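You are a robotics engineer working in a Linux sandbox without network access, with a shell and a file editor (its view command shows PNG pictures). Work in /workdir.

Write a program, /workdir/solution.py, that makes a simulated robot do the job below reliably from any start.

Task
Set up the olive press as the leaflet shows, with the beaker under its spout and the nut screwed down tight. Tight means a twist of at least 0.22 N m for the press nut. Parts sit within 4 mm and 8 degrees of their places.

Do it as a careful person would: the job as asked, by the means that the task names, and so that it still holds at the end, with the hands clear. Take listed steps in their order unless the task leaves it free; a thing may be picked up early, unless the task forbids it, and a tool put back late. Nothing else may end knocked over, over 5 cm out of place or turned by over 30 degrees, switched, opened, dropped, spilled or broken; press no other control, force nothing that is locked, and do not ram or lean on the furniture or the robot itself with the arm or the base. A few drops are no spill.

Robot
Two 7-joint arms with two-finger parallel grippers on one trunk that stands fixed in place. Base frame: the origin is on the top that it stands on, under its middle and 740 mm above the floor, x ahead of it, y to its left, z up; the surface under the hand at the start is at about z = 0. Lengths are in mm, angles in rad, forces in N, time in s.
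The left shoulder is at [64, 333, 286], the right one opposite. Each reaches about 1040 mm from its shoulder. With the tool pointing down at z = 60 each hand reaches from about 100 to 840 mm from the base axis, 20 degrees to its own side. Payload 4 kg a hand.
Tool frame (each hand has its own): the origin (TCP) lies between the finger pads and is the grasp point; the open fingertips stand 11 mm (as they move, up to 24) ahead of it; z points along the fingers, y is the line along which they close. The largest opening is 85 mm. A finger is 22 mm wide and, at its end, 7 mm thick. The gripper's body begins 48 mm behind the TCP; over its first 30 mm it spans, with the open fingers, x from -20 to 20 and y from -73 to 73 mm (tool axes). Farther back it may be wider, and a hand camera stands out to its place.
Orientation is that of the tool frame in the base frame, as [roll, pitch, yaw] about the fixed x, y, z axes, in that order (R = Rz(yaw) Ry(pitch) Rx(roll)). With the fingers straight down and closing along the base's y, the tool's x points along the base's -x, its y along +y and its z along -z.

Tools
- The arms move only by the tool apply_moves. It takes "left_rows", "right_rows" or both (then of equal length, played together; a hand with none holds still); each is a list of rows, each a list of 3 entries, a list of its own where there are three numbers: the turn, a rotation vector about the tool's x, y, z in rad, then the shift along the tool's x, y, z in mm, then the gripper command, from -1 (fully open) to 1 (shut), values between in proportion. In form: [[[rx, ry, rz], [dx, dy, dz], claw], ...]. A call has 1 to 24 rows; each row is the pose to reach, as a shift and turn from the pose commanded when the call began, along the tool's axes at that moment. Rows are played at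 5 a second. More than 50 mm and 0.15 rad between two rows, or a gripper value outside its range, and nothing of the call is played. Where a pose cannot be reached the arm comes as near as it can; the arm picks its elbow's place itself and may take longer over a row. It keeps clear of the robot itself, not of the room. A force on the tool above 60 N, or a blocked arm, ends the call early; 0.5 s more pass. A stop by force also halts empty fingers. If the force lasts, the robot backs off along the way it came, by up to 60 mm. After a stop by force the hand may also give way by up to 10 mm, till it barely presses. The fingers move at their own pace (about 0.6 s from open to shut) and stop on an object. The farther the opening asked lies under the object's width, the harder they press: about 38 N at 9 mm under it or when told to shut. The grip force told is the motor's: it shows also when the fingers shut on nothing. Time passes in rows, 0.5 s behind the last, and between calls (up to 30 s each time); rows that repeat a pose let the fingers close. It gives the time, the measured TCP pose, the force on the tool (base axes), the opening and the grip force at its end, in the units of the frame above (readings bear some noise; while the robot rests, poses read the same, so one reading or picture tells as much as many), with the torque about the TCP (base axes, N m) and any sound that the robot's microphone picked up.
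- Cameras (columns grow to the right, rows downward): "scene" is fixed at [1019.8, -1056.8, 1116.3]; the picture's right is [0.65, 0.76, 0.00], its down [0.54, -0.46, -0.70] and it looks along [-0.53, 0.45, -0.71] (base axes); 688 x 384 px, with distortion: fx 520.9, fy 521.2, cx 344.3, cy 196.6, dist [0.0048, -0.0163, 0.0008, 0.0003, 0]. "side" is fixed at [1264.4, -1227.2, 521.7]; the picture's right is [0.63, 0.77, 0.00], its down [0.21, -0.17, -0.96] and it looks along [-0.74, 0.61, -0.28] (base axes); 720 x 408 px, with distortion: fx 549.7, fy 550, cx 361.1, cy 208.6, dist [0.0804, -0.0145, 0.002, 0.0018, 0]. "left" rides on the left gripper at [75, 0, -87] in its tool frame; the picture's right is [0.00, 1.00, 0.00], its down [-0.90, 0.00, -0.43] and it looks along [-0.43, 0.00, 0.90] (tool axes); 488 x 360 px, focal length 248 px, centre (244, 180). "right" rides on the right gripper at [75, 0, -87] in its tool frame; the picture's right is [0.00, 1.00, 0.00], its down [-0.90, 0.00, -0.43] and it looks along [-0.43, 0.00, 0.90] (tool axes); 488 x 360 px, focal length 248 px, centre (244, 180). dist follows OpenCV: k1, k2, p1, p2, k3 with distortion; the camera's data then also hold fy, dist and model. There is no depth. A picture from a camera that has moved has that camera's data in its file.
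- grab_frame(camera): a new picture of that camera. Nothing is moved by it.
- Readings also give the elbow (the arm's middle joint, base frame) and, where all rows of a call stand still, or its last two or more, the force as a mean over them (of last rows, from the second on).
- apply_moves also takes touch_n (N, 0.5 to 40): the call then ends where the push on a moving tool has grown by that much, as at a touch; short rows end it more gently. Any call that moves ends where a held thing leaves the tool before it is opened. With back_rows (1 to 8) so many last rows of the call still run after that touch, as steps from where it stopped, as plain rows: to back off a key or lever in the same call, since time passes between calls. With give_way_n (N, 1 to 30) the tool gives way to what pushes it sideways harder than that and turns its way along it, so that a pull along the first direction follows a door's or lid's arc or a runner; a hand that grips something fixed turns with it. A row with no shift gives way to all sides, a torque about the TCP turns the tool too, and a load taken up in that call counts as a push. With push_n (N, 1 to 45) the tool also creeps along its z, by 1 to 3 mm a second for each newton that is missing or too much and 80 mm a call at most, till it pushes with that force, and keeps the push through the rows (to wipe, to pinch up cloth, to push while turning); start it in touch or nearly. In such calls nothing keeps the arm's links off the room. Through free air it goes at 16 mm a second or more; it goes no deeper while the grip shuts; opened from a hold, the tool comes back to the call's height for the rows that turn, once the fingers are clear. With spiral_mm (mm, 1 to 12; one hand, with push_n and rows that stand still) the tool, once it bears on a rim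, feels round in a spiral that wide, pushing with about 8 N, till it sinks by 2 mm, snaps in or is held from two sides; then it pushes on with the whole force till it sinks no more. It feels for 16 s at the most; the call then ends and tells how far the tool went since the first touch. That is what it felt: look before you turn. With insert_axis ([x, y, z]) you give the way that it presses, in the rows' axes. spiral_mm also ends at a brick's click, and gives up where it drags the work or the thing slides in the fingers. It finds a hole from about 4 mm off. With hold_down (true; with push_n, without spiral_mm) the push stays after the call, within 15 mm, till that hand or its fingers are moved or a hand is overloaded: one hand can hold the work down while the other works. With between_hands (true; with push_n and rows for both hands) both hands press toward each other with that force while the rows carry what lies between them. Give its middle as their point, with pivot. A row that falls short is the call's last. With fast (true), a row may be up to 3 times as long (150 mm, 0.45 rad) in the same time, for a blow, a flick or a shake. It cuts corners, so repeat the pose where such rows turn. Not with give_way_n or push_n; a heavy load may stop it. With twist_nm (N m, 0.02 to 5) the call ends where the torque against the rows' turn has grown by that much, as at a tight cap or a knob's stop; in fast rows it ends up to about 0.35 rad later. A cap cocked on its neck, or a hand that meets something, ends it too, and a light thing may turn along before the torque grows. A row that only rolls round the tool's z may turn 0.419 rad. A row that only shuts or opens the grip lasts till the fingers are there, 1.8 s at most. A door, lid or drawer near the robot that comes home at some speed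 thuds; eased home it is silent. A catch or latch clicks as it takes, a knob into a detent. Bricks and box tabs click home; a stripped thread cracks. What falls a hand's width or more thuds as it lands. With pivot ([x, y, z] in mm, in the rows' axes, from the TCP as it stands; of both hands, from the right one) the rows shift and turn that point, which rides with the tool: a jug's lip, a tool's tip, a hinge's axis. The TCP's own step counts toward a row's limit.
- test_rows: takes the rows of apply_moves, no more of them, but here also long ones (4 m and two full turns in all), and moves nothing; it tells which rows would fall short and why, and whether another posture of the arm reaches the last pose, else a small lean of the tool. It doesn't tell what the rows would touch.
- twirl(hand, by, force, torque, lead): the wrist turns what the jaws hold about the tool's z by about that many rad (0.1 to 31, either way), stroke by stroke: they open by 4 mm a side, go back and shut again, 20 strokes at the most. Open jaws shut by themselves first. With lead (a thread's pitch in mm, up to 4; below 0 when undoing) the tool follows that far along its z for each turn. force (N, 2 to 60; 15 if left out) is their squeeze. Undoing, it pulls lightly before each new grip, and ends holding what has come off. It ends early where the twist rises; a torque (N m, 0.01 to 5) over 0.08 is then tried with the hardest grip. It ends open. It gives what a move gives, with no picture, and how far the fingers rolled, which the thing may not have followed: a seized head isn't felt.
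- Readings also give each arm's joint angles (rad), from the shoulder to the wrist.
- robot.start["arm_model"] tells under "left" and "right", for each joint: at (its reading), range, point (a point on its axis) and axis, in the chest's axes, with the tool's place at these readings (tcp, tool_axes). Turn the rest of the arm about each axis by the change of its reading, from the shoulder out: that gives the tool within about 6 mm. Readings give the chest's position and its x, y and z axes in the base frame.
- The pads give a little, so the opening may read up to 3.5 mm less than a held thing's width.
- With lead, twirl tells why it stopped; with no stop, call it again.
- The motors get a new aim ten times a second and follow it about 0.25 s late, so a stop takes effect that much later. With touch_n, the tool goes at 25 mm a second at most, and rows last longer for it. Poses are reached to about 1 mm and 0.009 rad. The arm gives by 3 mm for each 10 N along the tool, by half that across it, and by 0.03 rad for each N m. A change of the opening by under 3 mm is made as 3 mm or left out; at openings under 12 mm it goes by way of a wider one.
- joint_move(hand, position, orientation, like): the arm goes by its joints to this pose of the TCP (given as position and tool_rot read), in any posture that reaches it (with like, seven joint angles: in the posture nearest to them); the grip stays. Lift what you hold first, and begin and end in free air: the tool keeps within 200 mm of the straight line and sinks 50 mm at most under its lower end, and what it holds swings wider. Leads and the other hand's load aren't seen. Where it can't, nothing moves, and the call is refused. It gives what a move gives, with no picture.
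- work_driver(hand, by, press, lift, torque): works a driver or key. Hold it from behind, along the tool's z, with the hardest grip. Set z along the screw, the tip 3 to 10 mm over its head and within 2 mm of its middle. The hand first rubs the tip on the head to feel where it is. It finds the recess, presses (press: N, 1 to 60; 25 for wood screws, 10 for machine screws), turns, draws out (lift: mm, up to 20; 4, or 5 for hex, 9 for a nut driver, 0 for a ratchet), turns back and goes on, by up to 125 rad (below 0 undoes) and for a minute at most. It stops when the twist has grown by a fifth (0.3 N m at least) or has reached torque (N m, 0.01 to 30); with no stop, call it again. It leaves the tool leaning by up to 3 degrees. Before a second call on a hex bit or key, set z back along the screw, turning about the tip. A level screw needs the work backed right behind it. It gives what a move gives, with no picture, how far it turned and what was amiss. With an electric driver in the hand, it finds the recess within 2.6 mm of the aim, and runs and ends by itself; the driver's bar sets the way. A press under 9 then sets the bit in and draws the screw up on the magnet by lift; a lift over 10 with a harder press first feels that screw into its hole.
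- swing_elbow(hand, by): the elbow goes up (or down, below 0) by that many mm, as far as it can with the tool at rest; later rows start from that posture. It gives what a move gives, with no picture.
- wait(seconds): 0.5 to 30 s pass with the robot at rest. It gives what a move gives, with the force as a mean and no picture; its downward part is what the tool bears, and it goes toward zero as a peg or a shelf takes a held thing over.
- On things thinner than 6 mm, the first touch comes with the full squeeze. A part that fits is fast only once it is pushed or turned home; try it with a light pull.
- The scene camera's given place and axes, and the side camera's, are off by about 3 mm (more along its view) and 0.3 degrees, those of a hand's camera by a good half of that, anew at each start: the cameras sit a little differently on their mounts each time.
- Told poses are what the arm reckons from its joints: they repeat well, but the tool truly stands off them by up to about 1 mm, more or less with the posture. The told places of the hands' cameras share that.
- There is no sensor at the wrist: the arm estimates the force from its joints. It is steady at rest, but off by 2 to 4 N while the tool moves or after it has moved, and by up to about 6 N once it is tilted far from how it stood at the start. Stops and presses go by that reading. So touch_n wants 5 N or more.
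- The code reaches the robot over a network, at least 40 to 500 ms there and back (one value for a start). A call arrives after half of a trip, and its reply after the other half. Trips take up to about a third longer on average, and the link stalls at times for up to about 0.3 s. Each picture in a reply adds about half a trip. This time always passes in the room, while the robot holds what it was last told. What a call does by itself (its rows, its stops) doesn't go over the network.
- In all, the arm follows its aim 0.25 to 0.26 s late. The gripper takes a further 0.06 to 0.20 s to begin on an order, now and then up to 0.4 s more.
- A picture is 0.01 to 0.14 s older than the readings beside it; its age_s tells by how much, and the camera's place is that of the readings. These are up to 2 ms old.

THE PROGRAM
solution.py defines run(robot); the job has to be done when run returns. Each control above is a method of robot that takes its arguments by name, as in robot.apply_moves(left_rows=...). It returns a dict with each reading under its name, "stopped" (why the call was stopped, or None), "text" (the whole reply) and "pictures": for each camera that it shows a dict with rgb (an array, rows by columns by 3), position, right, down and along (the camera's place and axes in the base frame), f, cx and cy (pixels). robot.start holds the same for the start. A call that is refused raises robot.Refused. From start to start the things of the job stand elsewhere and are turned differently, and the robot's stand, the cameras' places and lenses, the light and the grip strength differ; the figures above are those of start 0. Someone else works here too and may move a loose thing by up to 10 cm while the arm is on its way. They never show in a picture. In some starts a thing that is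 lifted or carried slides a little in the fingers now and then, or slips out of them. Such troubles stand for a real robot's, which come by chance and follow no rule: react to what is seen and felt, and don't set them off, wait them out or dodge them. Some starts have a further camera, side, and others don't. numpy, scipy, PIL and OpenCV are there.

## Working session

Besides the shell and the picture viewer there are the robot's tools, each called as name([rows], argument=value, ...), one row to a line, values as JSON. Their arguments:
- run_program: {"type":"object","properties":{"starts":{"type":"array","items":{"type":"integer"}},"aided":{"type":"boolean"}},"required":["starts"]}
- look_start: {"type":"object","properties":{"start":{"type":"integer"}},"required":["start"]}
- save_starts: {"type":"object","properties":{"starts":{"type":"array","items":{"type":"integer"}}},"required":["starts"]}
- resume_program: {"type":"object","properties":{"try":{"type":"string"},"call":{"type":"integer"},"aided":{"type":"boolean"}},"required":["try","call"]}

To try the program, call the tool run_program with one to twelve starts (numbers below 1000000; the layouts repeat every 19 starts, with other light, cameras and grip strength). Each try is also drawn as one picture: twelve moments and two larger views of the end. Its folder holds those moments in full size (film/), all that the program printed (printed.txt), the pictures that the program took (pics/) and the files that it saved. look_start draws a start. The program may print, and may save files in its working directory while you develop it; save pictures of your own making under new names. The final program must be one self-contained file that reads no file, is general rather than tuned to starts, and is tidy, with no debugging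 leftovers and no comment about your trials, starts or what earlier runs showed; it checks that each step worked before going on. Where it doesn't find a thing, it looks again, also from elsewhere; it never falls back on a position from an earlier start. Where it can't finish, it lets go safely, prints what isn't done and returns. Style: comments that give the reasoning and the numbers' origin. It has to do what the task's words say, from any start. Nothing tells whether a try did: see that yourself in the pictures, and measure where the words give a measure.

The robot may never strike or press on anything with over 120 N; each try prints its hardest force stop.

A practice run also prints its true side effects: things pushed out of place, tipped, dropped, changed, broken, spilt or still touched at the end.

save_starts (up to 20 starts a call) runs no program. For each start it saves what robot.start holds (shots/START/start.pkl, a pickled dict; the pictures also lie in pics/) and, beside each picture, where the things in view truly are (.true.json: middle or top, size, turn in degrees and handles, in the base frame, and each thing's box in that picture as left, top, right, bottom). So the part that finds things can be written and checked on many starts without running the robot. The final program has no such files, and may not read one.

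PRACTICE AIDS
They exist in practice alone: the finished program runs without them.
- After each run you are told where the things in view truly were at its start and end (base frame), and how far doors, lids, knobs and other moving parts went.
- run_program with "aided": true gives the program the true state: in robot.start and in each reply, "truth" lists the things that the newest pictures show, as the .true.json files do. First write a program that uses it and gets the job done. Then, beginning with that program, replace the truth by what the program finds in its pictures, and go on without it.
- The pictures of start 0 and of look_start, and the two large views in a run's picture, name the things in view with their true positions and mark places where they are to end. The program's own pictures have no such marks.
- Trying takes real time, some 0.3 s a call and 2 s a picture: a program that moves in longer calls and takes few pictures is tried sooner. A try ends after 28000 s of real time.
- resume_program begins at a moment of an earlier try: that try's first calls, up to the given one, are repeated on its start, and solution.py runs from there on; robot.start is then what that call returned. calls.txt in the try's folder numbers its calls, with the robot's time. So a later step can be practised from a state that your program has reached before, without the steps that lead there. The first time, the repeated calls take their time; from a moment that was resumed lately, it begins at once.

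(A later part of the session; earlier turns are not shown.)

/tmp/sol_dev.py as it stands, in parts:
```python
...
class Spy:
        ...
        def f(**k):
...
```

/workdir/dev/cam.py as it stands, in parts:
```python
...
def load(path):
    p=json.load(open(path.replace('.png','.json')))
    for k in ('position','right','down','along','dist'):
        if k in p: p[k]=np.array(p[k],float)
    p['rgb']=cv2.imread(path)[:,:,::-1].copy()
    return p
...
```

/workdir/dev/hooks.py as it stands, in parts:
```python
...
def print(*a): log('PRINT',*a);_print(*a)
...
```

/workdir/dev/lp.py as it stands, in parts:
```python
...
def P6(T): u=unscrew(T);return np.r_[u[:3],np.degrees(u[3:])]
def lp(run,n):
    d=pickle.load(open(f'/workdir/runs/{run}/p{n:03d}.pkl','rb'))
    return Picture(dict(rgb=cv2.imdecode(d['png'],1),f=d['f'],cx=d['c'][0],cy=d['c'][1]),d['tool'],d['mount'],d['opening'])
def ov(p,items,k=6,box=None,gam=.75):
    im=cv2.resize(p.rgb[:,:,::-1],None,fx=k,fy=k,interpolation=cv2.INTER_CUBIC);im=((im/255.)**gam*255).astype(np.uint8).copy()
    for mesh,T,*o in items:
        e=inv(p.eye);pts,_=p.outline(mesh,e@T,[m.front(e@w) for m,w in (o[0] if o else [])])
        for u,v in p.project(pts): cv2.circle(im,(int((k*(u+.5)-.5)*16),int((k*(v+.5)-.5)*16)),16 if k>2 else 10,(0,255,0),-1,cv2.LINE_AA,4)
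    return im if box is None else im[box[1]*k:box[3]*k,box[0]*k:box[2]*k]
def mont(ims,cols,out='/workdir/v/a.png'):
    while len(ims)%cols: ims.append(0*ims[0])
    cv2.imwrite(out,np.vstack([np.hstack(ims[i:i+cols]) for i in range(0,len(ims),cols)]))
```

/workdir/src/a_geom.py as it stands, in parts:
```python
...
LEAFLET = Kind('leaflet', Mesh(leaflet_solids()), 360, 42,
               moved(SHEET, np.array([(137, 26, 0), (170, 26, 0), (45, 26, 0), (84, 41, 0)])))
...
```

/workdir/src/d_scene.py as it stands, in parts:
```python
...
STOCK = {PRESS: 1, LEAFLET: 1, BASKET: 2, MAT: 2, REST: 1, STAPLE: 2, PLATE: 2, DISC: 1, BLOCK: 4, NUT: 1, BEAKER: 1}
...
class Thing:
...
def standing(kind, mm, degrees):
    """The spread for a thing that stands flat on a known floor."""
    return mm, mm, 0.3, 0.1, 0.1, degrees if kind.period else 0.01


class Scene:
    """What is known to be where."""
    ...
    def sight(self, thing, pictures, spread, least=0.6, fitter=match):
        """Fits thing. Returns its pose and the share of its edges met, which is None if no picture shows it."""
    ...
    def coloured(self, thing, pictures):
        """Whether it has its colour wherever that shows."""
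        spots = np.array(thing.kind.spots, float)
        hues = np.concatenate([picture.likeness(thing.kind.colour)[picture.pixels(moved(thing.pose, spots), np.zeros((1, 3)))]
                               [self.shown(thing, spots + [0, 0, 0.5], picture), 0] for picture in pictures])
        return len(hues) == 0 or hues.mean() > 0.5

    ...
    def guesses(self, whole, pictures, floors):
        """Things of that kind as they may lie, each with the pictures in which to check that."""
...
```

```bash
cd /workdir && cat src/b_vision.py src/c_arm.py
```

```text
# --------------------------------------------------------------------------------------- pictures

# Where a hand camera is meant to sit in the tool frame: it looks 25.5 degrees toward the fingers.
MOUNT = shift(75, 0, -87) @ turn('y', -25.5) @ turn('z', 90)
# How far it may sit off that: across and along its view (mm), then about these axes (rad).
MOUNT_SPREAD = np.array([1, 1, 2.5, 0.002, 0.002, 0.002])
# Edges of the open hand that stand out against any background, in the tool frame, for y > 0.
FINGER_LINES = np.array([
    [(12.38, 43.37, 5.10), (11.93, 49.73, 5.75)], [(7.41, 41.47, 7.57), (-5.92, 41.59, 7.55)],
    [(-7.43, 41.29, 5.59), (-7.19, 40.95, -25.31)], [(9.84, 53.59, -3.28), (9.99, 53.68, -22.85)],
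    [(10.07, 59.18, -34.31), (10.68, 64.58, -36.94)], [(12.91, 7.52, -50.58), (13.07, 14.34, -50.65)],
    [(14.74, 49.76, -31.12), (15.09, 51.38, -32.63)]])
DIRECTIONS = 12     # edges are sorted into so many bearings


class Picture:
    def __init__(self, shot, tool, mount, opening):
        self.tool, self.eye = tool, tool @ mount
        self.rgb, self.focus = shot['rgb'], shot['f']
        self.middle = np.array([shot['cx'], shot['cy']]) - 0.5
        self.size = np.array(self.rgb.shape[1::-1])
        # The square root evens out the contrast of edges in light and in shade.
        self.image = cv2.GaussianBlur(16 * np.sqrt(self.rgb.astype(np.float32)), (0, 0), 0.6)
        self.hand = Mesh(hand_solids(hand_boxes(opening)[:8] + [-1, 1, -0.3, 1, -1, 1])).front(inv(mount))

    def project(self, points):
        """The pixels of points given in the camera's frame."""
        return points[..., :2] / np.maximum(points[..., 2:], 1e-3) * self.focus + self.middle

    def shows(self, points, screens):
        """Which of the points lie in the picture and behind none of the triangles (camera's frame)."""
        pixels = self.project(points)
        shown = ((pixels > 3) & (pixels < self.size - 4)).all(1)
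        if shown.any():
            corners = self.project(screens)
            near = (corners.max(1) > pixels[shown].min(0)) & (corners.min(1) < pixels[shown].max(0))
            shown[shown] = ~hidden(points[shown], screens[near.all(1)])
        return shown

    def outline(self, mesh, pose, screens):
        """Points on those edges of mesh that should show, and their directions (camera's frame)."""
        lines = mesh.contour(pose)
        lines = lines[(lines[..., 2] > 20).all(1)]
        lengths = norm(np.diff(self.project(lines), axis=1)[:, 0], axis=1)
        points, directions = along(lines, max(2.5, lengths.sum() / 1500), lengths)
        shown = self.shows(points, np.vstack([mesh.front(pose), self.hand, *screens]))
        return points[shown], directions[shown]

    def normals(self, points, directions):
        way = self.project(points + 0.01 * directions) - self.project(points)
        return way[:, ::-1] * [1, -1] / (norm(way, axis=1, keepdims=True) + 1e-12)

    def contrast(self, pixels, normals, offsets):
        """The change of colour across an edge, at half-pixel offsets along each normal."""
        offsets = np.r_[offsets[0] - 0.5, offsets, offsets[-1] + 0.5]
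        colours = 0
        for aside in (-1, 0, 1):
            where = (pixels + aside * normals[:, ::-1] * [-1, 1])[:, None] + normals[:, None] * offsets[:, None]
            colours += cv2.remap(self.image, where.astype(np.float32), None, cv2.INTER_CUBIC,
                                 borderMode=cv2.BORDER_REPLICATE) / 3
        return norm(colours[:, 2:] - colours[:, :-2], axis=2)

    def likeness(self, colour):
        """For each pixel, from 0 to 1, how well it has that colour."""
        hue, chroma, brightness = self.colours
        if colour == 'dark':
            return np.interp(brightness, [0.5, 0.8], [1, 0])
        if colour == 'grey':
            return np.interp(chroma, [0.05, 0.1], [1, 0]) * np.interp(brightness, [0.25, 0.4], [0, 1])
        # Glare takes away chroma, and it moves a red far more than a brown or a yellow.
        slack = 25 if colour < 20 else 9
        return np.interp(abs(hue - colour), [slack, slack + 12], [1, 0]) * np.interp(chroma, [0.03, 0.06], [0, 1])

    @cached_property
    def colours(self):
        """Hue, chroma and brightness, with the grey of the table taken for white."""
        rgb = cv2.GaussianBlur(self.rgb.astype(np.float32), (0, 0), 0.8) + 1
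        greyish = (rgb.max(2) > 50) & (rgb.min(2) > 0.7 * rgb.max(2))
        rgb /= np.median(rgb[greyish], axis=0) if greyish.any() else 128
        warm, yellow = (-np.diff(rgb, axis=2) / rgb.sum(2, keepdims=True)).transpose(2, 0, 1)
        return np.degrees(np.arctan2(yellow, warm)), np.hypot(warm, yellow), rgb.max(2)

    @cached_property
    def ridges(self):
        """For each bearing that a level edge may have, how surely one lies within 2 mm of a pixel."""
        dx, dy = (cv2.Sobel(self.image, cv2.CV_32F, *order) / 8 for order in ((1, 0), (0, 1)))
        xx, xy, yy = (dx * dx).sum(2), (dx * dy).sum(2), (dy * dy).sum(2)
        strength = np.sqrt(xx + yy)
        sure = strength / (strength + 6) * (strength > 0.7 * cv2.dilate(strength, np.ones((3, 3))))
        # The edge and the eye span a plane, which holds just one level direction.
        angle = np.arctan2(2 * xy, xx - yy) / 2
        u, v = (np.mgrid[:self.size[1], :self.size[0]][::-1] - self.middle[:, None, None]) / self.focus
        plane = np.dstack([np.cos(angle), np.sin(angle), -u * np.cos(angle) - v * np.sin(angle)])
        level = bearing((plane @ self.eye[:3, :3].T).transpose(2, 0, 1)) + 90
        radius = max(1, round(2 * self.focus / self.eye[2, 3]))
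        disc = cv2.getStructuringElement(cv2.MORPH_ELLIPSE, (2 * radius + 1,) * 2)
        return np.array([cv2.GaussianBlur(cv2.dilate(sure * (abs(wrap(2 * (level - b))) < 40), disc), (0, 0), 0.7)
                         for b in np.arange(DIRECTIONS) * 180 / DIRECTIONS])

    def pixels(self, places, offsets):
        """Rows and columns of each place plus each offset. Those outside the picture fall on its rim."""
        places, offsets = moved(inv(self.eye), places).T, (offsets @ self.eye[:3, :3]).T
        x, y, z = places.astype(np.float32)[:, :, None] + offsets.astype(np.float32)[:, None]
        scale = self.focus / np.maximum(z, 1)
        return tuple(np.clip((side * scale + float(middle + 0.5)).astype(np.int32), 0, size - 1)
                     for side, middle, size in zip((y, x), self.middle[::-1], self.size[::-1]))

    def guesses(self, kind, floor, count):
        """The likeliest poses of kind standing at the height floor, found on a grid of 3 mm."""
        anchor = np.array(kind.spots[0], float)
        points, directions = kind.mesh.plan
        near = np.flatnonzero(norm((points - anchor)[:, :2], axis=1) < 150)
        near = near[np.linspace(0, len(near) - 1, 60).astype(int)]
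        points, bearings = points[near] - anchor, bearing(directions[near].T)
        paint = np.pad(self.likeness(kind.colour)[1:-1, 1:-1], 1)
        grid = np.mgrid[TABLE[0]:TABLE[1]:3, TABLE[2]:TABLE[3]:3, :1].reshape(3, -1).T + [0, 0, floor + anchor[2]]
        grid = grid[paint[self.pixels(grid, np.zeros((1, 3)))][:, 0] > 0.3]
        found = []
        for yaw in np.arange(0, max(kind.period, 1), 4.0):
            spin = turn('z', yaw)
            hues = paint[self.pixels(grid, moved(spin, kind.spots - anchor))].mean(1)
            places, hues = grid[hues > 0.45], hues[hues > 0.45]
            bins = np.round((bearings + yaw) * DIRECTIONS / 180).astype(int) % DIRECTIONS
            # A fifth of the points weeds out most places before all of them are tried.
            for some, keep in ((slice(0, None, 5), 300), (slice(None), 20 if kind.period else 300)):
                rows, columns = self.pixels(places, moved(spin, points[some]))
                scores = self.ridges[bins[some], rows, columns].mean(1) * (1 + hues)
                best = np.argsort(-scores)[:keep]
                places, hues = places[best], hues[best]
            found += [(score, place, yaw) for score, place in zip(scores[best], places - moved(spin, anchor))]
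        found.sort(key=lambda entry: -entry[0])
        poses = []
        for score, place, yaw in found:
            if len(poses) == count or score < 0.5:
                break
            if all(norm(place - pose[:3, 3]) > 20 for pose in poses):
                poses.append(shift(*place) @ turn('z', yaw))
        return poses


def fit(views, spread):
    """Finds the change of some numbers that lays model edges on the edges in pictures.

    Each view is (picture, place, marks): place(change) is a pose in the camera's frame, and
    marks(pose) gives the edge points and directions to look for. spread tells how far each number
    may be off. Returns the change, and the share of points that met an edge.
    """
    random = np.random.default_rng(0)
    change, spread = np.zeros(len(spread)), np.array(spread, float)
    for reach in (None, 2.5, 1.5, 1.5):
        seen = []
        for picture, place, marks in views:
            pose = place(change * spread)
            points, directions = marks(pose)
            pixels, normals = picture.project(points), picture.normals(points, directions)
            nudged = [moved(place((change + step) * spread) @ inv(pose), points) for step in 1e-3 * np.eye(len(spread))]
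            seen.append((picture, pixels, normals, 1e3 * ((picture.project(np.array(nudged)) - pixels) * normals).sum(2).T))
        slopes = np.vstack([entry[3] for entry in seen])
        if len(slopes) < 12:
            return change * spread, 0.0
        span = reach or np.clip(np.ceil(2.5 * norm(slopes, axis=1).max()), 3, 60)
        offsets = np.arange(-span - 0.5, span + 0.6, 0.5)
        contrast = np.vstack([picture.contrast(pixels, normals, offsets) for picture, pixels, normals, _ in seen if len(pixels)])
        before, here, after = contrast[:, :-2], contrast[:, 1:-1], contrast[:, 2:]
        peaks = here * ((here >= before) & (here > after) & (here > 4))     # 4 is above the grain
        offsets, each = offsets[1:-1], np.arange(len(slopes))
        if reach is None:
            # First a random search that narrows step by step, so as not to cling to a wrong edge.
            sure = (peaks / (peaks + 10)).astype(np.float32)
            for width in (1, 0.6, 0.35, 0.2, 0.1):
                blur = max(1.5, width * span / 4)
                tent = np.max([np.roll(sure, k, 1) * (1 - abs(k) / 2 / blur) for k in range(-int(2 * blur), int(2 * blur) + 1)], axis=0)
                tries = change + width * np.vstack([0 * change, random.normal(size=(1200, len(spread)))])
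                cells = np.clip(2 * (tries @ slopes.T + span) + 0.5, 0, len(offsets) - 1).astype(int)
                change = tries[np.argmax(tent[each, cells].mean(1) - 0.004 * (tries ** 2).sum(1))]
            continue
        # Then least squares on the nearest edges, placed between pixels by a parabola.
        best = np.argmax(np.sqrt(peaks) * np.exp(-(offsets / reach) ** 2), axis=1)
        met = peaks[each, best] > 0
        low, top, high = before[each, best], here[each, best], after[each, best]
        miss = offsets[best] + met * (low - high) / (4 * np.minimum(low - 2 * top + high, -1e-6))
        step = np.zeros(len(spread))
        for _ in range(3):
            # Neighbouring points err alike, so each counts as good to a pixel only.
            weighted = slopes.T * (met / (1 + ((miss - slopes @ step) / (0.3 * reach)) ** 2))
            step = np.linalg.solve(weighted @ slopes + np.eye(len(spread)), weighted @ miss - change)
        change = change + step
    return change * spread, np.mean(met & (abs(miss - slopes @ step) < 1))


def match(mesh, pose, pictures, spread, others=(), pivot=None):
    """Fits mesh near pose. spread counts along and about the axes of pivot, in mm and degrees.

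    others are (mesh, pose) of things that may hide it. Returns the pose and the share met.
    """
    pivot = pose if pivot is None else pivot

    def place(change):
        return pivot @ screw(change) @ inv(pivot) @ pose

    def view(picture):
        eye = inv(picture.eye)
        screens = [other.front(eye @ where) for other, where in others]
        return picture, lambda change: eye @ place(change), lambda at: picture.outline(mesh, at, screens)

    change, share = fit([view(picture) for picture in pictures], np.r_[spread[:3], np.radians(spread[3:])])
    return place(change), share


def track(mesh, pose, pictures, spreads, others, pivot=None):
    """Fits mesh with a narrow spread, then with a wide one, which counts only if it meets clearly more edges."""
    narrow, wide = spreads
    near = match(mesh, pose, pictures, narrow, others, pivot)
    far = near[0], 0
    for spread in wide, wide, wide, narrow:
        far = max(far, match(mesh, far[0], pictures, spread, others, pivot), key=lambda result: result[1])
    return far if far[1] > near[1] + 0.06 else near


def calibrate(pictures, press=None):
    """Where a camera truly sits on its hand, from its open fingers and from views of the press.

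    Returns the mount, the pose of the press as this arm reckons it, and the share of edges met.
    """
    points, directions = along(np.vstack([FINGER_LINES, FINGER_LINES * [1, -1, 1]]), 1.0)

    def mount(change):
        return MOUNT @ screw(change[:6])

    def view(picture):
        return (picture, lambda change: inv(picture.tool @ mount(change)) @ press @ screw(change[6:]),
                lambda at: picture.outline(PRESS.mesh, at, []))

    views = [(picture, lambda change: inv(mount(change)), lambda at: (moved(at, points), directions @ at[:3, :3].T))
             for picture in pictures]
    if press is None:
        change, share = fit(views, MOUNT_SPREAD)
        return mount(change), None, share
    change, share = fit(views + [view(picture) for picture in pictures], np.r_[MOUNT_SPREAD, 2, 2, 1, 0.002, 0.002, 0.02])
    return mount(change), press @ screw(change[6:]), share


# ------------------------------------------------------------------------------------------- arms

WIDEST = 85.3
CAMERA = np.array([75.0, 0.0, -87.0])                   # in the tool frame
SIGHT = np.array([-0.174, 0.0, 0.985])                  # to the middle of what the fingers leave free
UPPER_ARM, FOREARM, HAND = 421.0, 314.0, 310.0          # between the joints of arm_model
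LOWEST = 100.0      # an empty hand travels no lower: the tallest loose part stands 80 mm high
TOUCH = 9.0         # the force estimate wanders by up to 6 N while the arm moves


class Setback(Exception):
    """A step did not go as planned."""


def viewing(point, distance, attitude):
    """The tool pose with that attitude from which the camera has point in free sight."""
    return shift(*(point - moved(attitude, CAMERA + distance * SIGHT))) @ attitude


def between(start, end, part):
    return start @ screw(unscrew(inv(start) @ end) * part)


class Arm:
    def __init__(self, robot, name):
        self.robot, self.name = robot, name
        model = robot.start['arm_model'][name]
        self.shoulder = np.add(robot.start['chest position'], [*model['point'][0][:2], 0])
        # The two arms are mirror images, so their last joints count in opposite senses.
        self.sense = -np.sign(np.dot(model['axis'][6], model['tool_axes'][2]))
        self.offset = np.eye(4)     # brings this arm's readings in line with the other's
        self.mount = MOUNT
        self.claw = -1.0
        self.read(robot.start)

    def read(self, reply):
        told = shift(*reply[self.name + '_position'])
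        told[:3, :3] = Rotation.from_euler('xyz', reply[self.name + '_tool_rot']).as_matrix()
        self.pose = self.offset @ told
        self.opening = reply[self.name + '_gripper_width']
        self.force = np.array(reply[self.name + '_wrist_force'])
        self.joints = np.array(reply[self.name + '_joint angles'])
        self.stopped = reply.get('stopped')

    def frame(self, pose):
        """With the elbow up: the span from shoulder to wrist, its direction, and that of the forearm."""
        reach = moved(pose, np.array([0, 0, -HAND])) - self.shoulder
        span, ahead = norm(reach), reach / norm(reach)
        up = np.array([0, 0, 1]) - ahead * ahead[2]
        cos = np.clip((span ** 2 + FOREARM ** 2 - UPPER_ARM ** 2) / (2 * span * FOREARM), -1, 1)
        return span, ahead, cos * ahead - np.sqrt(1 - cos ** 2) * up / norm(up)

    def posture(self, pose):
        """That span, the wrist's bend and its roll."""
        span, _, forearm = self.frame(pose)
        forearm = forearm @ pose[:3, :3]
        return span, np.degrees(np.arccos(np.clip(forearm[2], -1, 1))), bearing(forearm)

    def ease(self, pose):
        """How far the pose is from the joints' ends and from a straight wrist, in about degrees."""
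        span, bend, roll = self.posture(pose)
        return min((span - 250) / 3, (722 - span) / 3, bend - 16, 114 - bend, 168 - abs(roll))

    def rows(self, poses):
        rows, last = [], np.zeros(3)
        for pose in poses:
            motion = unscrew(inv(self.pose) @ pose)
            short_way = motion[3:]
            long_way = short_way * (1 - 2 * np.pi / max(norm(short_way), 1e-9))
            last = min(short_way, long_way, key=lambda way: norm(way - last))
            rows.append([last.tolist(), motion[:3].tolist(), self.claw])
        return {self.name + '_rows': rows}

    def can_follow(self, *legs):
        """Asks the robot, which also knows where it would meet itself. It takes 24 rows."""
        poses = [leg[i] for leg in legs
                 for i in np.unique(np.linspace(0, len(leg) - 1, 24 // len(legs)).round().astype(int))]
        try:
            return 'fall short' not in self.robot.test_rows(**self.rows(poses))['text']
        except self.robot.Refused:
            return False

    def move(self, poses, pace=45.0, **guard):
        """Goes through the poses at pace mm a row. Tells whether it got there without a stop."""
        steps = []
        for start, end in zip([self.pose] + poses, poses):
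            distance, angle = apart(start, end)
            count = int(max(distance / pace, angle / min(8, pace / 4))) + 1
            steps += [between(start, end, (i + 1) / count) for i in range(count)]
        for first in range(0, len(steps), 24):
            self.read(self.robot.apply_moves(**self.rows(steps[first:first + 24]), **guard))
            if self.stopped:
                return False
        return True

    def go(self, poses, pace=45.0, **guard):
        """A move that has to arrive."""
        if not self.move(poses, pace, **guard) or apart(self.pose, poses[-1])[0] > 10:
            raise Setback(f'the {self.name} arm did not arrive ({self.stopped})')

    def travel(self, poses, pace=45.0):
        """A long move through free air.

        Left alone, the elbow would wander toward the wall behind, and an upright upper arm would
        spin until the first joint is at its end. Both show as a twist of the third joint.
        """
        for first in range(0, len(poses), 5):
            self.go(poses[first:first + 5], pace)
            if abs(self.joints[2]) > 0.5:
                self.untwist()

    def untwist(self):
        """Brings the elbow straight above the line from shoulder to wrist, with the tool in its place."""
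        span, ahead, forearm = self.frame(self.pose)
        _, bend, roll = self.posture(self.pose)
        upper = span * ahead - FOREARM * forearm
        level = np.array([ahead[0], ahead[1], 0]) / norm(ahead[:2])
        hinge, wrist = np.cross([0, 0, 1], level), np.cross(forearm, self.pose[:3, 2])
        twist = bearing([hinge @ wrist, np.cross(hinge, wrist) @ forearm])
        like = np.radians([self.sense * bearing(ahead), bearing([upper[2], upper @ level]), 0,
                           np.degrees(self.joints[3]), -self.sense * twist, bend, self.sense * np.clip(self.nearest(roll), -170, 170)])
        told = inv(self.offset) @ self.pose
        with suppress(self.robot.Refused):      # then the twist is what keeps the arm off the robot
            self.read(self.robot.joint_move(hand=self.name, position=told[:3, 3].tolist(), like=like.tolist(),
                                            orientation=Rotation.from_matrix(told[:3, :3]).as_euler('xyz').tolist()))

    def nearest(self, roll):
        """That roll of the wrist, give or take the full turn that brings it next to the present one."""
        told = self.sense * np.degrees(self.joints[6])
        return told + wrap(roll - told)

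    def grip(self, opening):
        self.claw = float(np.clip(1 - 2 * opening / WIDEST, -1, 1))
        self.read(self.robot.apply_moves(**self.rows([self.pose])))

    def picture(self):
        self.read(self.robot.wait(seconds=0.5))     # the arm settles by up to 1.4 mm after a move
        shot = self.robot.grab_frame(camera=self.name)['pictures'][self.name]
        return Picture(shot, self.pose, self.mount, self.opening)

    def route(self, start, end, body, obstacles, lowest):
        """Poses from start straight up, round the arm's own base and straight down to end.

        body holds points of the hand and its load in the tool frame. They keep above lowest and pass
        over the obstacles by 20 mm, but go no higher than needed.
        """
        a, b = start[:3, 3] - self.shoulder, end[:3, 3] - self.shoulder
        swing = wrap(bearing(b) - bearing(a))
        # The last joint cannot go all the way round: turn the way that keeps it within its range.
        roll = self.posture(start)[2]
        roll = self.nearest(roll) if start is self.pose else roll
        expected = swing + self.posture(end)[2] - roll
        spin = expected + wrap(bearing(end[:, 1]) - bearing(start[:, 1]) - expected)
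        tilt = unscrew(inv(turn('z', spin) @ start) @ end) * [0, 0, 0, 1, 1, 1]
        parts = np.linspace(0, 1, int(max(norm(b - a) / 40, abs(spin) / 8, np.degrees(norm(tilt)) / 8)) + 2)
        tall = obstacles[obstacles[:, 2] > lowest - 20]

        def arc(bulge):
            poses, lifts = [], []
            for part in parts:
                radius = np.interp(part, [0, 1], [norm(a[:2]), norm(b[:2])]) + bulge * np.sin(np.pi * part)
                pose = turn('z', spin * part) @ start @ screw(tilt * part)
                pose[:3, 3] = self.shoulder + moved(turn('z', bearing(a) + swing * part),
                                                    np.array([radius, 0, a[2] + (b[2] - a[2]) * part]))
                points = moved(pose, body)
                under = np.where(cdist(points[:, :2], tall[:, :2]) < 25, tall[:, 2] + 20, 0)
                lifts.append(max(0, (under.max(1, initial=lowest) - points[:, 2]).max()))
                poses.append(pose)
            heights = np.array([pose[2, 3] for pose in poses]) + lifts
            # One rise and one descent, each a pose early, as the arm cuts corners.
            heights = np.minimum(np.maximum.accumulate(heights), np.maximum.accumulate(heights[::-1])[::-1])
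            heights = np.max([heights, np.r_[heights[1:], 0], np.r_[0, heights[:-1]]], axis=0)
            return [shift(z=z - pose[2, 3]) @ pose for pose, z in zip(poses, heights)]

        # A leaning hand that turns near the base or at full stretch needs a wider or closer arc.
        arcs = [arc(0)]
        if min(map(self.ease, arcs[0][1:-1]), default=0) < 0:
            arcs += [arc(bulge) for bulge in (70, 140, -70, -140)]
        return max(arcs, key=lambda poses: min(map(self.ease, poses[1:-1]), default=0)) + [end]
```

```bash
cd /workdir && ls dev runs; cat dev/hooks.py dev/x_drop.py dev/t_plan.py dev/t_fs.py dev/t_sv.py dev/lp.py dev/ed.py mk.py
```

```text
dev:
base0.py
bundle.pkl
bundle.py
cam.py
colst.py
colv.py
crop.py
det0.pkl
det8.pkl
det9.pkl
ed.py
embed.py
eng.py
fing.pkl
fing.py
fing2.py
hooks.py
leafm.py
lg.sh
log.txt
lp.py
meas.pkl
meas.py
mont.py
p7.png
p8.png
pressd.pkl
pressd.py
rect.py
showm.py
stats.py
t_cal.py
t_det.py
t_det2.py
t_e.py
t_fs.py
t_m57.py
t_nut.py
t_plan.py
t_scene.py
t_st.py
t_sv.py
t_un.py
t_wall.py
t_x.py
truth.py
x_collect.py
x_crank.py
x_drop.py
x_mat.py
x_nut.py
x_run.py
x_state.py
x_t.py
zoom.py

runs:
002_start0
003_start0
004_start0
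006_start0
007_start1
007_start12
007_start13
007_start15
007_start18
007_start2
007_start4
007_start6
007_start8
007_start9
008_start0
009_start0
010_start0
011_start0
012_start0
013_start1
013_start2
013_start8
014_start1
015_start1
016_start1
017_start41
017_start43
018_start45
018_start48
019_start49
019_start50
019_start51
019_start52
019_start53
019_start54
020_start55
020_start56
020_start57
020_start58
020_start59
020_start60
020_start61
020_start63
021_start57
022_start57
023_start57
024_start64
024_start65
024_start66
024_start67
024_start68
024_start69
024_start70
024_start71
025_start64
025_start65
025_start67
025_start68
025_start69
025_start70
025_start71
025_start72
# ---- development hooks
import pickle,time,traceback,sys as _sys
np.set_printoptions(suppress=True,precision=1,linewidth=200)
_log=open('log.txt','w');_jl=open('joints.txt','w');_n=[0];CALLS=[0];CLOCK=[0]
def log(*a): _print('[%d %.0fs]'%(CALLS[0],CLOCK[0]),*a,file=_log,flush=True)
_print=print
def print(*a): log('PRINT',*a);_print(*a)
def P6(T): u=unscrew(T);return np.r_[u[:3],np.degrees(u[3:])]
class Spy:
    def __init__(s,r): s.r=r;s.start=r.start;s.Refused=r.Refused
    def __getattr__(s,n):
        def f(**k):
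            CALLS[0]+=1
            try: out=getattr(s.r,n)(**k)
            except s.r.Refused as e: log('REFUSED',n,str(e)[:200]);raise
            CLOCK[0]=out.get('clock',CLOCK[0])
            if n=='test_rows' and 'fall short' in out['text']: log('  test:',out['text'][:260].replace('\n',' '))
            if n in('apply_moves','wait','swing_elbow','joint_move'):
                a='left' if 'left_rows' in k or k.get('hand')=='left' else 'right'
                _print(CALLS[0],n[:5],a[0],'%.1f'%CLOCK[0],np.round(out[a+'_position']).astype(int),np.round(np.degrees(out[a+'_joint angles'])).astype(int),np.round(out[a+'_elbow']).astype(int),file=_jl,flush=True)
                g={x:y for x,y in k.items() if not x.endswith('_rows')}
                snd=[l for l in out['text'].split('\n') if 'sound' in l.lower() or 'heard' in l.lower()]
                if out['stopped'] or snd or VERBOSE or out[a+'_elbow'][0]<-110 or out[a+'_joint angles'][5]<0:
                    log('   ',a[0],len(k.get(a+'_rows',[])),g or '',np.array(out[a+'_position']),'F',np.array(out[a+'_wrist_force']),'el',np.round(out[a+'_elbow']),'w',out[a+'_gripper_width'],out[a+'_grip_force'],(out['stopped'] or '')[:70],*snd)
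            return out
        return f
VERBOSE=False
def overlay(p,items,name):
    im=cv2.resize(p.rgb[:,:,::-1],None,fx=2,fy=2,interpolation=cv2.INTER_CUBIC);im=((im/255.)**.75*255).astype(np.uint8).copy()
    for mesh,T,others in items:
        e=inv(p.eye);pts,_=p.outline(mesh,e@T,[m.front(e@w) for m,w in others])
        for u,v in p.project(pts)[::2]: cv2.circle(im,(int((2*u+.5)*16),int((2*v+.5)*16)),12,(0,255,0),-1,cv2.LINE_AA,4)
    cv2.imwrite('o%03d_%s.jpg'%(CALLS[0],name.replace(' ','_')),im)
_pic=Arm.picture;LAST=[None]
def _picture(s):
    p=LAST[0]=_pic(s);pickle.dump(dict(tool=p.tool,mount=s.mount,opening=s.opening,f=p.focus,c=p.middle+.5,png=cv2.imencode('.png',p.rgb)[1]),open('p%03d.pkl'%CALLS[0],'wb'));return p
Arm.picture=_picture
_match=match
FITS=[]
def match(*a,**k): r=_match(*a,**k);FITS.append(r[1]);return r
def hook(cls,name,after):
    f=getattr(cls,name)
    def g(s,*a,**k):
        r=None
        try: r=f(s,*a,**k);return r
        finally:
            try: after(s,r,*a,**k)
            except Exception: log('HOOK',traceback.format_exc())
    setattr(cls,name,g)
def _ch(j,p,*a):
    if p is None: return
    c=j.scene.cloud(p.thing);log('plan',p.thing.kind.name,'' if p.thing.kind in GRASPS else 'FALLEN%d w%d tilt%d'%(kn(p.thing.kind),p.grasp.width,np.degrees(np.arccos(np.clip((p.goal@p.thing.kind.rest)[2,2],-1,1)))),'' if p.goal[2,3]>50 else 'to %s'%p.goal[:2,3].round(),p.arm.name,'at',p.thing.pose[:3,3],'lean',round(np.degrees(np.arcsin(p.grasp.tool[2,0]))),'room %.1f/%.1f ease %d/%d'%(room(p.pick,p.opening,c),room(p.place,p.grasp.release,c),p.arm.ease(p.pick),p.arm.ease(p.place)))
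hook(Job,'choose',_ch)
def shares(): return np.round(100*np.array(FITS[-5:])).astype(int)
def _cl(j,r,*a,**k):
    p=j.plan
    log('  held',P6(p.held@p.grasp.tool),'share',shares(),'w',p.arm.opening);overlay(LAST[0],[(p.thing.kind.mesh,p.thing.pose,j.scene.others(p.thing))],'held')
hook(Job,'check_load',_cl)
def _in(j,r,pl,pics,fresh):
    t=pl.thing
    if t is None: log('  inspect LOST',shares());overlay(LAST[0],[],'insp');return
    log('  inspect',t.kind.name,'fresh' if fresh else 'other',P6(inv(j.press)@t.pose),'misfit %.1f'%pl.misfit,'share',shares(),'' if pics and LAST[0] is pics[0] else 'SECOND LOOK');overlay(LAST[0],[(t.kind.mesh,t.pose,j.scene.others(t))],'insp')
hook(Job,'inspect',_in)
_rev=Scene.review
def _review(s,P,*a,**k):
    b={t:t.pose for t in s.things};_rev(s,P,*a,**k)
    d=dict(gone=[(t.kind.name,b[t][:2,3].round().tolist()) for t in b if t not in s.things],new=[(kn(t.kind),t.pose[:3,3].round().tolist()) for t in s.things if t not in b],moved=[(t.kind.name,round(float(apart(t.pose,b[t])[0]),1)) for t in s.things if t in b and apart(t.pose,b[t])[0]>2.5],lacks=[k.name for k in STOCK if s.lacks(k)])
    if len(d['new'])>8: d['new']=len(d['new'])
    if any(d.values()): log('  review',len(P),{k:v for k,v in d.items() if v})
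    if len(P)==1: overlay(P[0],[(t.kind.mesh,t.pose,s.others(t)) for t in s.things],'rev')
Scene.review=_review
def save(j):
    i=_n[0];_n[0]+=1
    pickle.dump(dict(i=i,calls=CALLS[0],things=[(kn(t.kind),t.pose,t.loose) for t in j.scene.things],dropped=[k.name for k in j.scene.dropped],places=[j.scene.things.index(p.thing) if p.thing in j.scene.things else None for p in j.places],arm=j.arm.name,arms={n:(a.mount,a.offset,a.claw) for n,a in j.arms.items()}),open('state%02d.pkl'%i,'wb'));log('STATE',i)
def _pr(j,r): log('press',P6(j.press),[(a.offset[:3,3],P6(inv(MOUNT)@a.mount)) for a in j.arms.values()]);save(j)
hook(Job,'prepare',_pr)
hook(Job,'take_stock',lambda j,r,*a:save(j))
def _ti(j,r,nut): log('nut',P6(inv(j.press)@nut.pose),shares());overlay(LAST[0],[(nut.kind.mesh,nut.pose,[])],'nut')
hook(Job,'tighten',_ti)
_t0=Job.tighten
def _t1(j,nut):
    global VERBOSE
    VERBOSE=True
    try: _t0(j,nut)
    finally: VERBOSE=False
Job.tighten=_t1
KINDS={k.name:k for k in STOCK};KINDS.update({i:k for i,k in enumerate(FALLEN)})
def kn(k): return k.name if k.whole is k else FALLEN.index(k)
def restore(j,d):
    j.scene.things=[Thing(KINDS[n],np.array(T),l) for n,T,l in d['things']];CALLS[0]=d['calls'];_n[0]=d['i']+1;j.arm=j.arms[d.get('arm','right')]
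    for n,a in j.arms.items():
        a.mount,a.offset,a.claw=d['arms'][n];a.read(j.robot.start)
    j.scene.dropped={KINDS[n] for n in d['dropped']};j.places=[Place(step,kind,j.press@shift(z=TRAY_FLOOR)@pose) for step,(_,kind,poses) in enumerate(STEPS) for pose in poses]
    for p,i in zip(j.places,d['places']): p.thing=None if i is None else j.scene.things[i]
_run=run
def run(robot):
    if 'STATE' in globals(): Job.prepare=lambda j:restore(j,STATE)
    try: _run(Spy(robot))
    except Exception as e: log(traceback.format_exc());_print('CRASH',repr(e))
# ---- dev only: lets go of parts in mid-air to test the recovery
import random,zlib
_rng=random.Random(0);DROP_P=0.5;_dropped=Counter()
_sd=Job.set_down
def _set_down(j):
    arm,plan,thing=j.arm,j.plan,j.plan.thing
    _rng.seed(zlib.crc32(np.round(arm.pose,1).tobytes()))
    if _dropped[thing.kind.whole]<1+(thing.kind.whole is BLOCK) and _rng.random()<DROP_P:
        _dropped[thing.kind.whole]+=1
        poses=j.route(arm,arm.pose,j.sidestep(thing,plan.goal)@plan.goal@inv(plan.held),thing,plan.held)[:-1]
        k=int(len(poses)*_rng.random()**1.5)+1
        arm.travel(poses[:k],pace=30);w=arm.opening;arm.grip(min(w+14,WIDEST));arm.read(j.robot.wait(seconds=2));arm.grip(0)
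        r=j.robot.wait(seconds=.5);arm.read(r)
        log('DROP',thing.kind.name,'at',(arm.pose@plan.held)[:3,3],k,'of',len(poses),'w',arm.opening)
        raise Setback('forced drop')
    _sd(j)
Job.set_down=_set_down
_TR={}
_g=Spy.__getattr__
def _ga(s,n):
    f=_g(s,n)
    def g(**k):
        out=f(**k)
        if n=='grab_frame' and 'truth' in out:
            pickle.dump(out['truth'],open('t%03d.pkl'%CALLS[0],'wb'))
            odd=[(t['name'],t['centre'],t['yaw'],t['tilt'],t['foot_top_z']) for t in out['truth'] if 'tilt' in t and t['tilt']>3 and 'leaflet' not in t['name'] and _JOB[0].plan is None]
            for o in odd:
                if str(o) not in _TR: _TR[str(o)]=1;log('  TRUTH odd',o)
        return out
    return g
Spy.__getattr__=_ga
_JOB=[None];_ji=Job.__init__
def _init(j,r): _JOB[0]=j;_ji(j,r)
Job.__init__=_init
from lp import *
from truth import truth
import time,types
K=dict(beaker=BEAKER,mat=MAT,basket=BASKET,plate=PLATE,block=BLOCK,disc=DISC,nut=NUT,rest=REST,leaflet=LEAFLET,press=PRESS,staple=STAPLE)
def mkjob(s):
    st=pickle.load(open(f'/workdir/shots/{s}/start.pkl','rb'));j=Job(types.SimpleNamespace(start=st));sc=j.scene
    for n,T in truth(s):
        T=T@shift(98) if n=='leaflet' else T
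        if not any(t.kind is K[n] and apart(t.pose,T)[0]<5 for t in sc.things): sc.things.append(Thing(K[n],T))
    sc.things.append(Thing(PRESS,shift(245,-350 if min(t.pose[1,3] for t in sc.all(BLOCK))<-165 else -300)));return j
if __name__=='__main__':
  for s in map(int,sys.argv[1:]):
    j=mkjob(s);sc=j.scene;line=[];t0=time.time()
    for name,k,poses in STEPS:
      for g in poses:
        pc=Place(0,k,j.press@shift(z=TRAY_FLOOR)@g);th=[t for t in sc.all(k) if t.loose]
        if not th: line.append('none');continue
        pls=list(plans(sc,j.arms.values(),th,j.goals(pc)))
        if not pls: line.append("NOPLAN "+k.name+str(th[0].pose[:2,3]));th[0].pose=pc.pose;th[0].loose=False;continue
        pl=max(pls,key=lambda p:p.merit);c=sc.cloud(pl.thing);G=pl.grasp
        line.append('%s:%s n%d l%d r%.0f/%.1f e%d/%d'%(k.name[-5:],pl.arm.name[0],len(pls),round(np.degrees(np.arcsin(G.tool[2,0]))),room(pl.pick,G.opening,c),room(pl.place,G.release,c),pl.arm.ease(pl.pick),pl.arm.ease(pl.place)))
        pl.thing.pose=pc.pose;pl.thing.loose=False
    print(s,j.press[1,3],'%.0fs'%(time.time()-t0),' | '.join(line))
from t_plan import *
import solution,collections
for k in FALLEN: print(k.name,len(grasps(k)),dict(collections.Counter(g.width for g in grasps(k))),sorted({round(np.degrees(np.arccos(-g.tool[2,2]))) for g in grasps(k)}))
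from lp import *
import time
K={k.name:k for k in STOCK}
for r in sys.argv[1:]:
    ns=sorted(int(f[-7:-4]) for f in glob.glob(f'{r}/p[0-9][0-9][0-9].pkl'))
    S=pickle.load(open(f'{r}/state00.pkl','rb'))
    sc=Scene();sc.things=[Thing(K[n],np.array(T),l) for n,T,l in S['things'] if n=='press']
    P=[lp(r[5:],n) for n in ns if n<=S['calls']][-7:]
    t0=time.time();sc.review(P)
    print(r,len(sc.things),[k.name for k in STOCK if sc.lacks(k)],'worst %.1f'%max(min(norm(t.pose[:3,3]-np.array(T)[:3,3]) for n,T,l in S['things'] if n==t.kind.name) for t in sc.things),'min views',min(len(sc.showing(t,P,.6)) for t in sc.things if t.loose),'%.0fs'%(time.time()-t0))
import sys;sys.path.insert(0,'/workdir')
import pickle,glob,numpy as np,cv2
from solution import *
np.set_printoptions(suppress=True,precision=1,linewidth=200)
def P6(T): u=unscrew(T);return np.r_[u[:3],np.degrees(u[3:])]
def lp(run,n):
    d=pickle.load(open(f'/workdir/runs/{run}/p{n:03d}.pkl','rb'))
    return Picture(dict(rgb=cv2.imdecode(d['png'],1),f=d['f'],cx=d['c'][0],cy=d['c'][1]),d['tool'],d['mount'],d['opening'])
def ov(p,items,k=6,box=None,gam=.75):
    im=cv2.resize(p.rgb[:,:,::-1],None,fx=k,fy=k,interpolation=cv2.INTER_CUBIC);im=((im/255.)**gam*255).astype(np.uint8).copy()
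    for mesh,T,*o in items:
        e=inv(p.eye);pts,_=p.outline(mesh,e@T,[m.front(e@w) for m,w in (o[0] if o else [])])
        for u,v in p.project(pts): cv2.circle(im,(int((k*(u+.5)-.5)*16),int((k*(v+.5)-.5)*16)),16 if k>2 else 10,(0,255,0),-1,cv2.LINE_AA,4)
    return im if box is None else im[box[1]*k:box[3]*k,box[0]*k:box[2]*k]
def mont(ims,cols,out='/workdir/v/a.png'):
    while len(ims)%cols: ims.append(0*ims[0])
    cv2.imwrite(out,np.vstack([np.hstack(ims[i:i+cols]) for i in range(0,len(ims),cols)]))
def sub(f,a,b,n=1):
    f='/workdir/'+f;s=open(f).read();assert s.count(a)>=1,(f,a);assert n==0 or s.count(a)==1,('many',a);open(f,'w').write(s.replace(a,b))
A,B,C,D,E,F=['src/'+x+'.py' for x in 'a_geom b_vision c_arm d_scene e_grasp f_job'.split()]
import sys,glob
parts=sorted(glob.glob('/workdir/src/[a-z]_*.py'))
s=''.join(open(p).read() for p in parts)
for e in sys.argv[1:]: s+='\n\n'+open(e).read()
open('/workdir/solution.py','w').write(s.rstrip()+'\n')
```

```bash
cd /workdir && export OMP_NUM_THREADS=1 PYTHONPATH=$PYTHONPATH:dev && python3 mk.py && head -30 runs/025_start71/log.txt | cut -c1-260 && cat > dev/t_l71.py <<'E'
from lp import *
r='runs/025_start71'
ns=sorted(int(f[-7:-4]) for f in glob.glob(f'{r}/p[0-9][0-9][0-9].pkl'))
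S=pickle.load(open(f'{r}/state00.pkl','rb'))
P=[lp(r[5:],n) for n in ns if n<=S['calls']][-7:]
mont([ov(p,[],1) for p in P],3)
E
python3 dev/t_l71.py
```

```text
[110 156s]   review 7 {'new': 16, 'lacks': ['leaflet']}
[110 156s] press [ 244.7 -300.2    0.     0.     0.     0.1] [(array([0. , 0. , 0.6]), array([-0.4,  1.1,  2.1,  0. , -0. ,  0.1])), (array([-1.1, -0.7,  0. ]), array([ 0.4, -0.8, -1.4,  0.1, -0. , -0. ]))]
[110 156s] STATE 0
[111 156s] plan beaker right at [ 194.7 -686.2    0.5] lean 20 room 20.0/12.1 ease 24/5
[115 190s]   review 1 {'lacks': ['leaflet']}
[121 201s]   held [ 0.3 -0.  -0.8 -0.2 -1.1 -0.1] share [86 86 87 86 86] w 55.7
[123 206s]     r 1  [ 297.5 -612.9  145.3] F [-0.7  0.   0.3] el [ 106. -529.  654.] w 69.6 0.1  heard: thud
[126 212s] DROP beaker at [ 298.8 -611.1  100.1] 5 of 16 w 0.0
[126 212s] PRINT Setback: forced drop.
[142 229s]   review 2 {'new': [('beaker', [297.0, -613.0, 0.0])], 'lacks': ['leaflet']}
[143 229s] plan beaker right at [ 297.2 -612.7    0.2] lean 20 room 20.0/12.1 ease 23/5
[148 244s]   review 1 {'lacks': ['leaflet']}
[154 254s]   held [ 0.  -0.   0.1  0.1 -0.2  0.1] share [89 88 89 89 88] w 55.7
[166 285s]   held [ 0.1 -0.   0.1  0.2 -0.4  0.1] share [87 89 88 88 88] w 55.7
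[170 294s]   held [ 0.1  0.1 -0.   0.5 -0.4  0.2] share [89 91 91 91 90] w 55.7
[177 303s]   inspect beaker fresh [128.6  -0.3  16.    0.3   0.1 149.9] misfit 0.8 share [94 94 91 91 91] 
[177 303s] STATE 1
[178 303s] plan mat right at [ 394.8 -480.1    0.3] lean -30 room 19.5/3.4 ease 48/34
[187 324s]   review 1 {'lacks': ['leaflet']}
[191 335s]     r 7 {'touch_n': 18.0} [ 428.3 -465.4   56.1] F [ 0.3 -2.   0.2] el [ 360. -449.  556.] w 0.0 2.5 stopped in row 7 (right hand): the held thing left the tool; the comma
[191 335s] PRINT Setback: the right arm did not arrive (stopped in row 7 (right hand): the held thing left the tool; the commanded pose is now the measured one).
[205 349s]   review 2 {'new': [('mat', [393.0, -477.0, 0.0])], 'lacks': ['leaflet']}
[206 349s] plan mat right at [ 420.9 -627.9    0.2] lean -30 room 19.3/3.4 ease 40/34
[210 359s]   review 1 {'lacks': ['leaflet']}
[216 371s]   held [-0.2 -0.2 -0.3  0.3 -0.  -0.2] share [98 98 98 98 99] w 39.2
[220 379s]   held [-0.2 -0.2 -0.3  0.4 -0.3 -0. ] share [86 85 85 86 85] w 39.2
[224 391s]   held [-0.7 -0.1 -0.9  0.7  0.5 -0.3] share [88 89 89 89 89] w 39.2
[243 415s]   inspect mat fresh [10.4  2.7 75.8  0.1  0.2 15. ] misfit 10.9 share [98 97 98 97 98] SECOND LOOK
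[255 435s]   inspect mat fresh [ 0.8  1.8 76.  -0.1 -0.1  0.3] misfit 2.0 share [96 98 97 97 98] 
[255 435s] STATE 2
```

View /workdir/v/a.png

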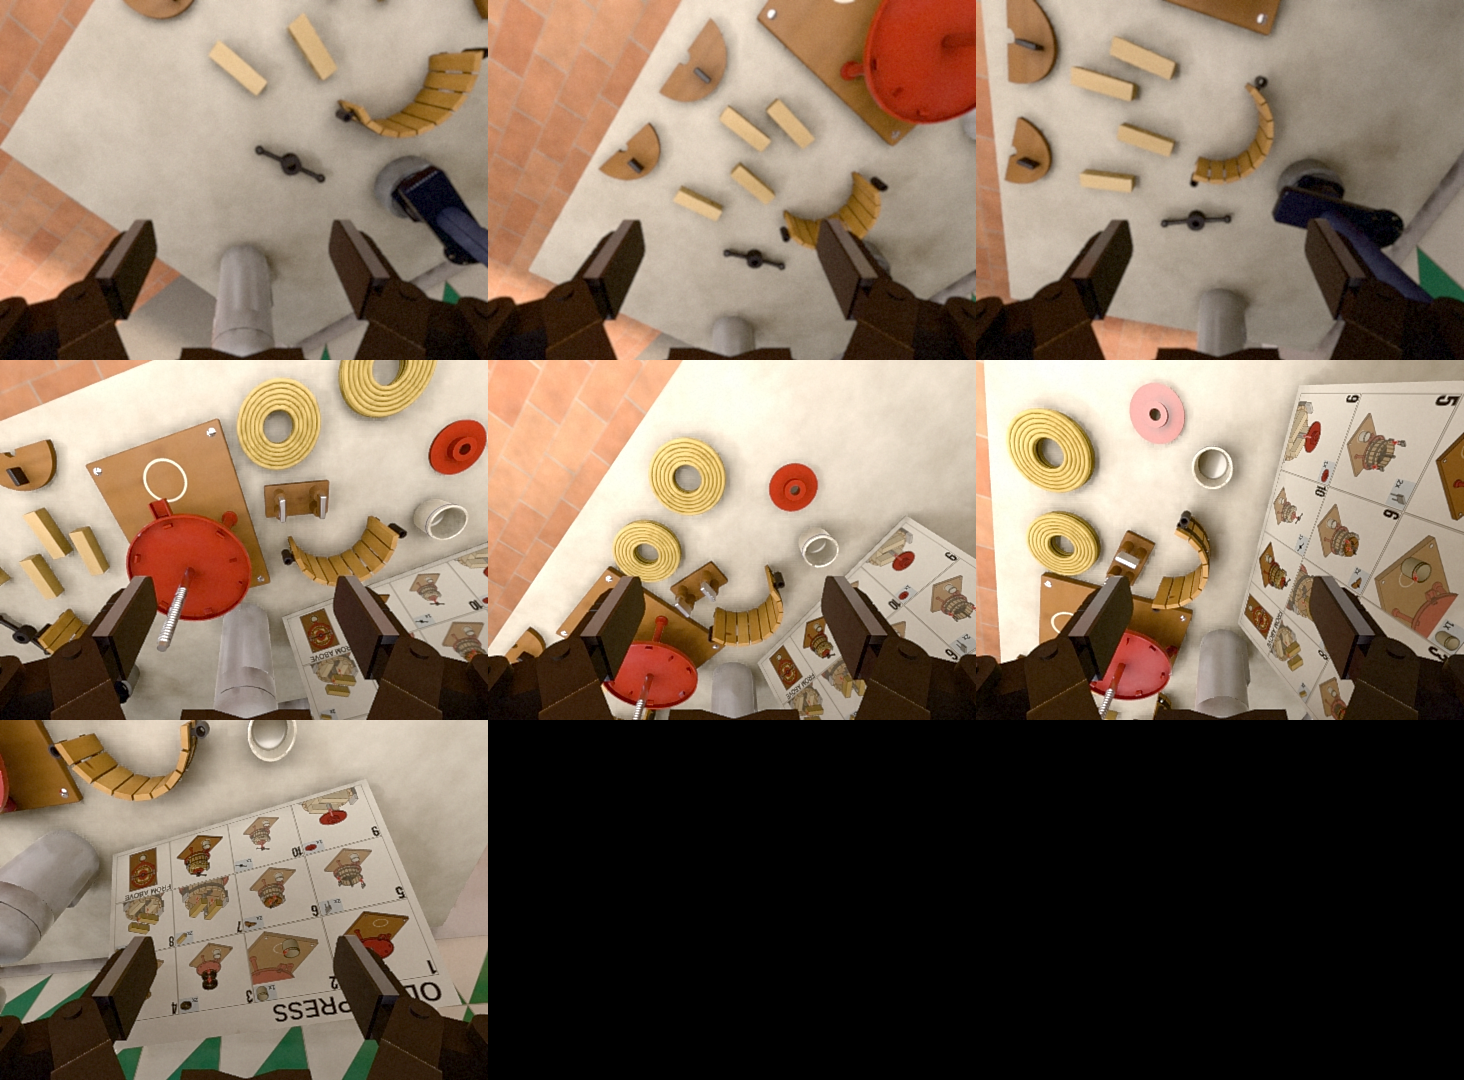

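```bash
cd /workdir && export OMP_NUM_THREADS=1 PYTHONPATH=$PYTHONPATH:dev && cat > dev/t_l71.py <<'E'
from lp import *
K={k.name:k for k in STOCK}
for r in sys.argv[1:]:
    ns=sorted(int(f[-7:-4]) for f in glob.glob(f'{r}/p[0-9][0-9][0-9].pkl'))
    S=pickle.load(open(f'{r}/state00.pkl','rb'))
    P=[lp(r[5:],n) for n in ns if n<=S['calls']][-7:]
    sc=Scene();sc.things=[Thing(K[n],np.array(T),l) for n,T,l in S['things'] if n=='press']
    print(r,[P6(np.array(T)) for n,T,l in S['things'] if n=='leaflet'])
    for i,p in enumerate(P):
        for g in p.guesses(LEAFLET,0,3):
            t=Thing(LEAFLET,g,False)
            pose,sh=sc.sight(t,[p],standing(LEAFLET,2,3),.35)
            t.pose=pose
            if i>2: print(i,P6(g),P6(pose),sh and round(sh,2),sc.coloured(t,[p]),sc.coloured(t,P))
E
python3 dev/t_l71.py runs/025_start71 runs/025_start70
```

```text
runs/025_start71 []
3 [151.1 202.8   0.    0.    0.   60. ] [151.1 202.8   0.    0.    0.   60. ] None True False
3 [ -21.1  266.2    0.    -0.    -0.  -120. ] [ -21.1  266.2    0.    -0.    -0.  -120. ] None True False
3 [-139.8  223.8    0.    -0.    -0.  -124. ] [-139.8  223.8    0.    -0.    -0.  -124. ] None True False
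4 [ 489.6 -183.9   -0.     0.     0.    24. ] [ 489.6 -183.9   -0.     0.     0.    24. ] None True False
4 [ 123.3 -111.6    0.     0.     0.   124. ] [ 123.3 -111.6    0.     0.     0.   124. ] None True False
4 [ 456.6 -108.9   -0.     0.     0.    24. ] [ 456.6 -108.9   -0.     0.     0.    24. ] None True False
5 [ 522.5 -247.8    0.     0.     0.     4. ] [ 522.5 -247.8    0.     0.     0.     4. ] None True False
5 [ 456. -210.    0.    0.    0.    0.] [ 456. -210.    0.    0.    0.    0.] None True True
5 [519.5 -61.2   0.    0.    0.   92. ] [519.5 -61.2   0.    0.    0.   92. ] None True True
6 [ 111.9 -815.9    0.     0.     0.     8. ] [ 113.7 -812.1   -0.8   -0.    -0.1    9.1] 0.6 False False
6 [  63. -615.    0.    0.    0.    0.] [  65.9 -615.4   -0.     0.1   -0.     5. ] 0.44 True True
6 [ 106.2 -705.3    0.     0.     0.    12. ] [ 100.4 -709.8   -1.1   -0.2   -0.2    9.8] 0.67 False False
runs/025_start70 [array([ 118. , -672.2,   -0.4,   -0.1,    0.1,   -1.4])]
3 [143.8  92.2   0.    0.    0.   56. ] [143.8  92.2   0.    0.    0.   56. ] None True False
3 [127.1 142.8   0.    0.    0.   60. ] [127.1 142.8   0.    0.    0.   60. ] None True False
3 [ 95.8 146.2   0.    0.    0.   56. ] [ 95.8 146.2   0.    0.    0.   56. ] None True False
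4 [ 292.6 -173.3    0.     0.     0.    32. ] [ 292.6 -173.3    0.     0.     0.    32. ] None True False
4 [447.8  93.1  -0.    0.    0.  152. ] [447.8  93.1  -0.    0.    0.  152. ] None True False
4 [438.8 126.4  -0.    0.    0.  156. ] [438.8 126.4  -0.    0.    0.  156. ] None True False
5 [ 489.4 -158.2    0.     0.     0.   -20. ] [ 489.4 -158.2    0.     0.     0.   -20. ] None True False
5 [477.3  41.3  -0.    0.    0.  164. ] [477.3  41.3  -0.    0.    0.  164. ] None True False
5 [ 492.4 -110.2    0.     0.     0.   -20. ] [ 492.4 -110.2    0.     0.     0.   -20. ] None True False
6 [ 123. -672.    0.    0.    0.    0.] [ 117.8 -671.9   -0.3   -0.2   -0.1   -1.4] 0.83 True True
6 [ 120. -774.    0.    0.    0.    0.] [ 114.5 -774.4   -0.7    0.2   -0.1   -1.7] 0.74 False False
6 [ 103.8 -678.5    0.     0.     0.    -8. ] [ 111.4 -677.4   -0.     0.1    0.    -4.2] 0.5 True True
```

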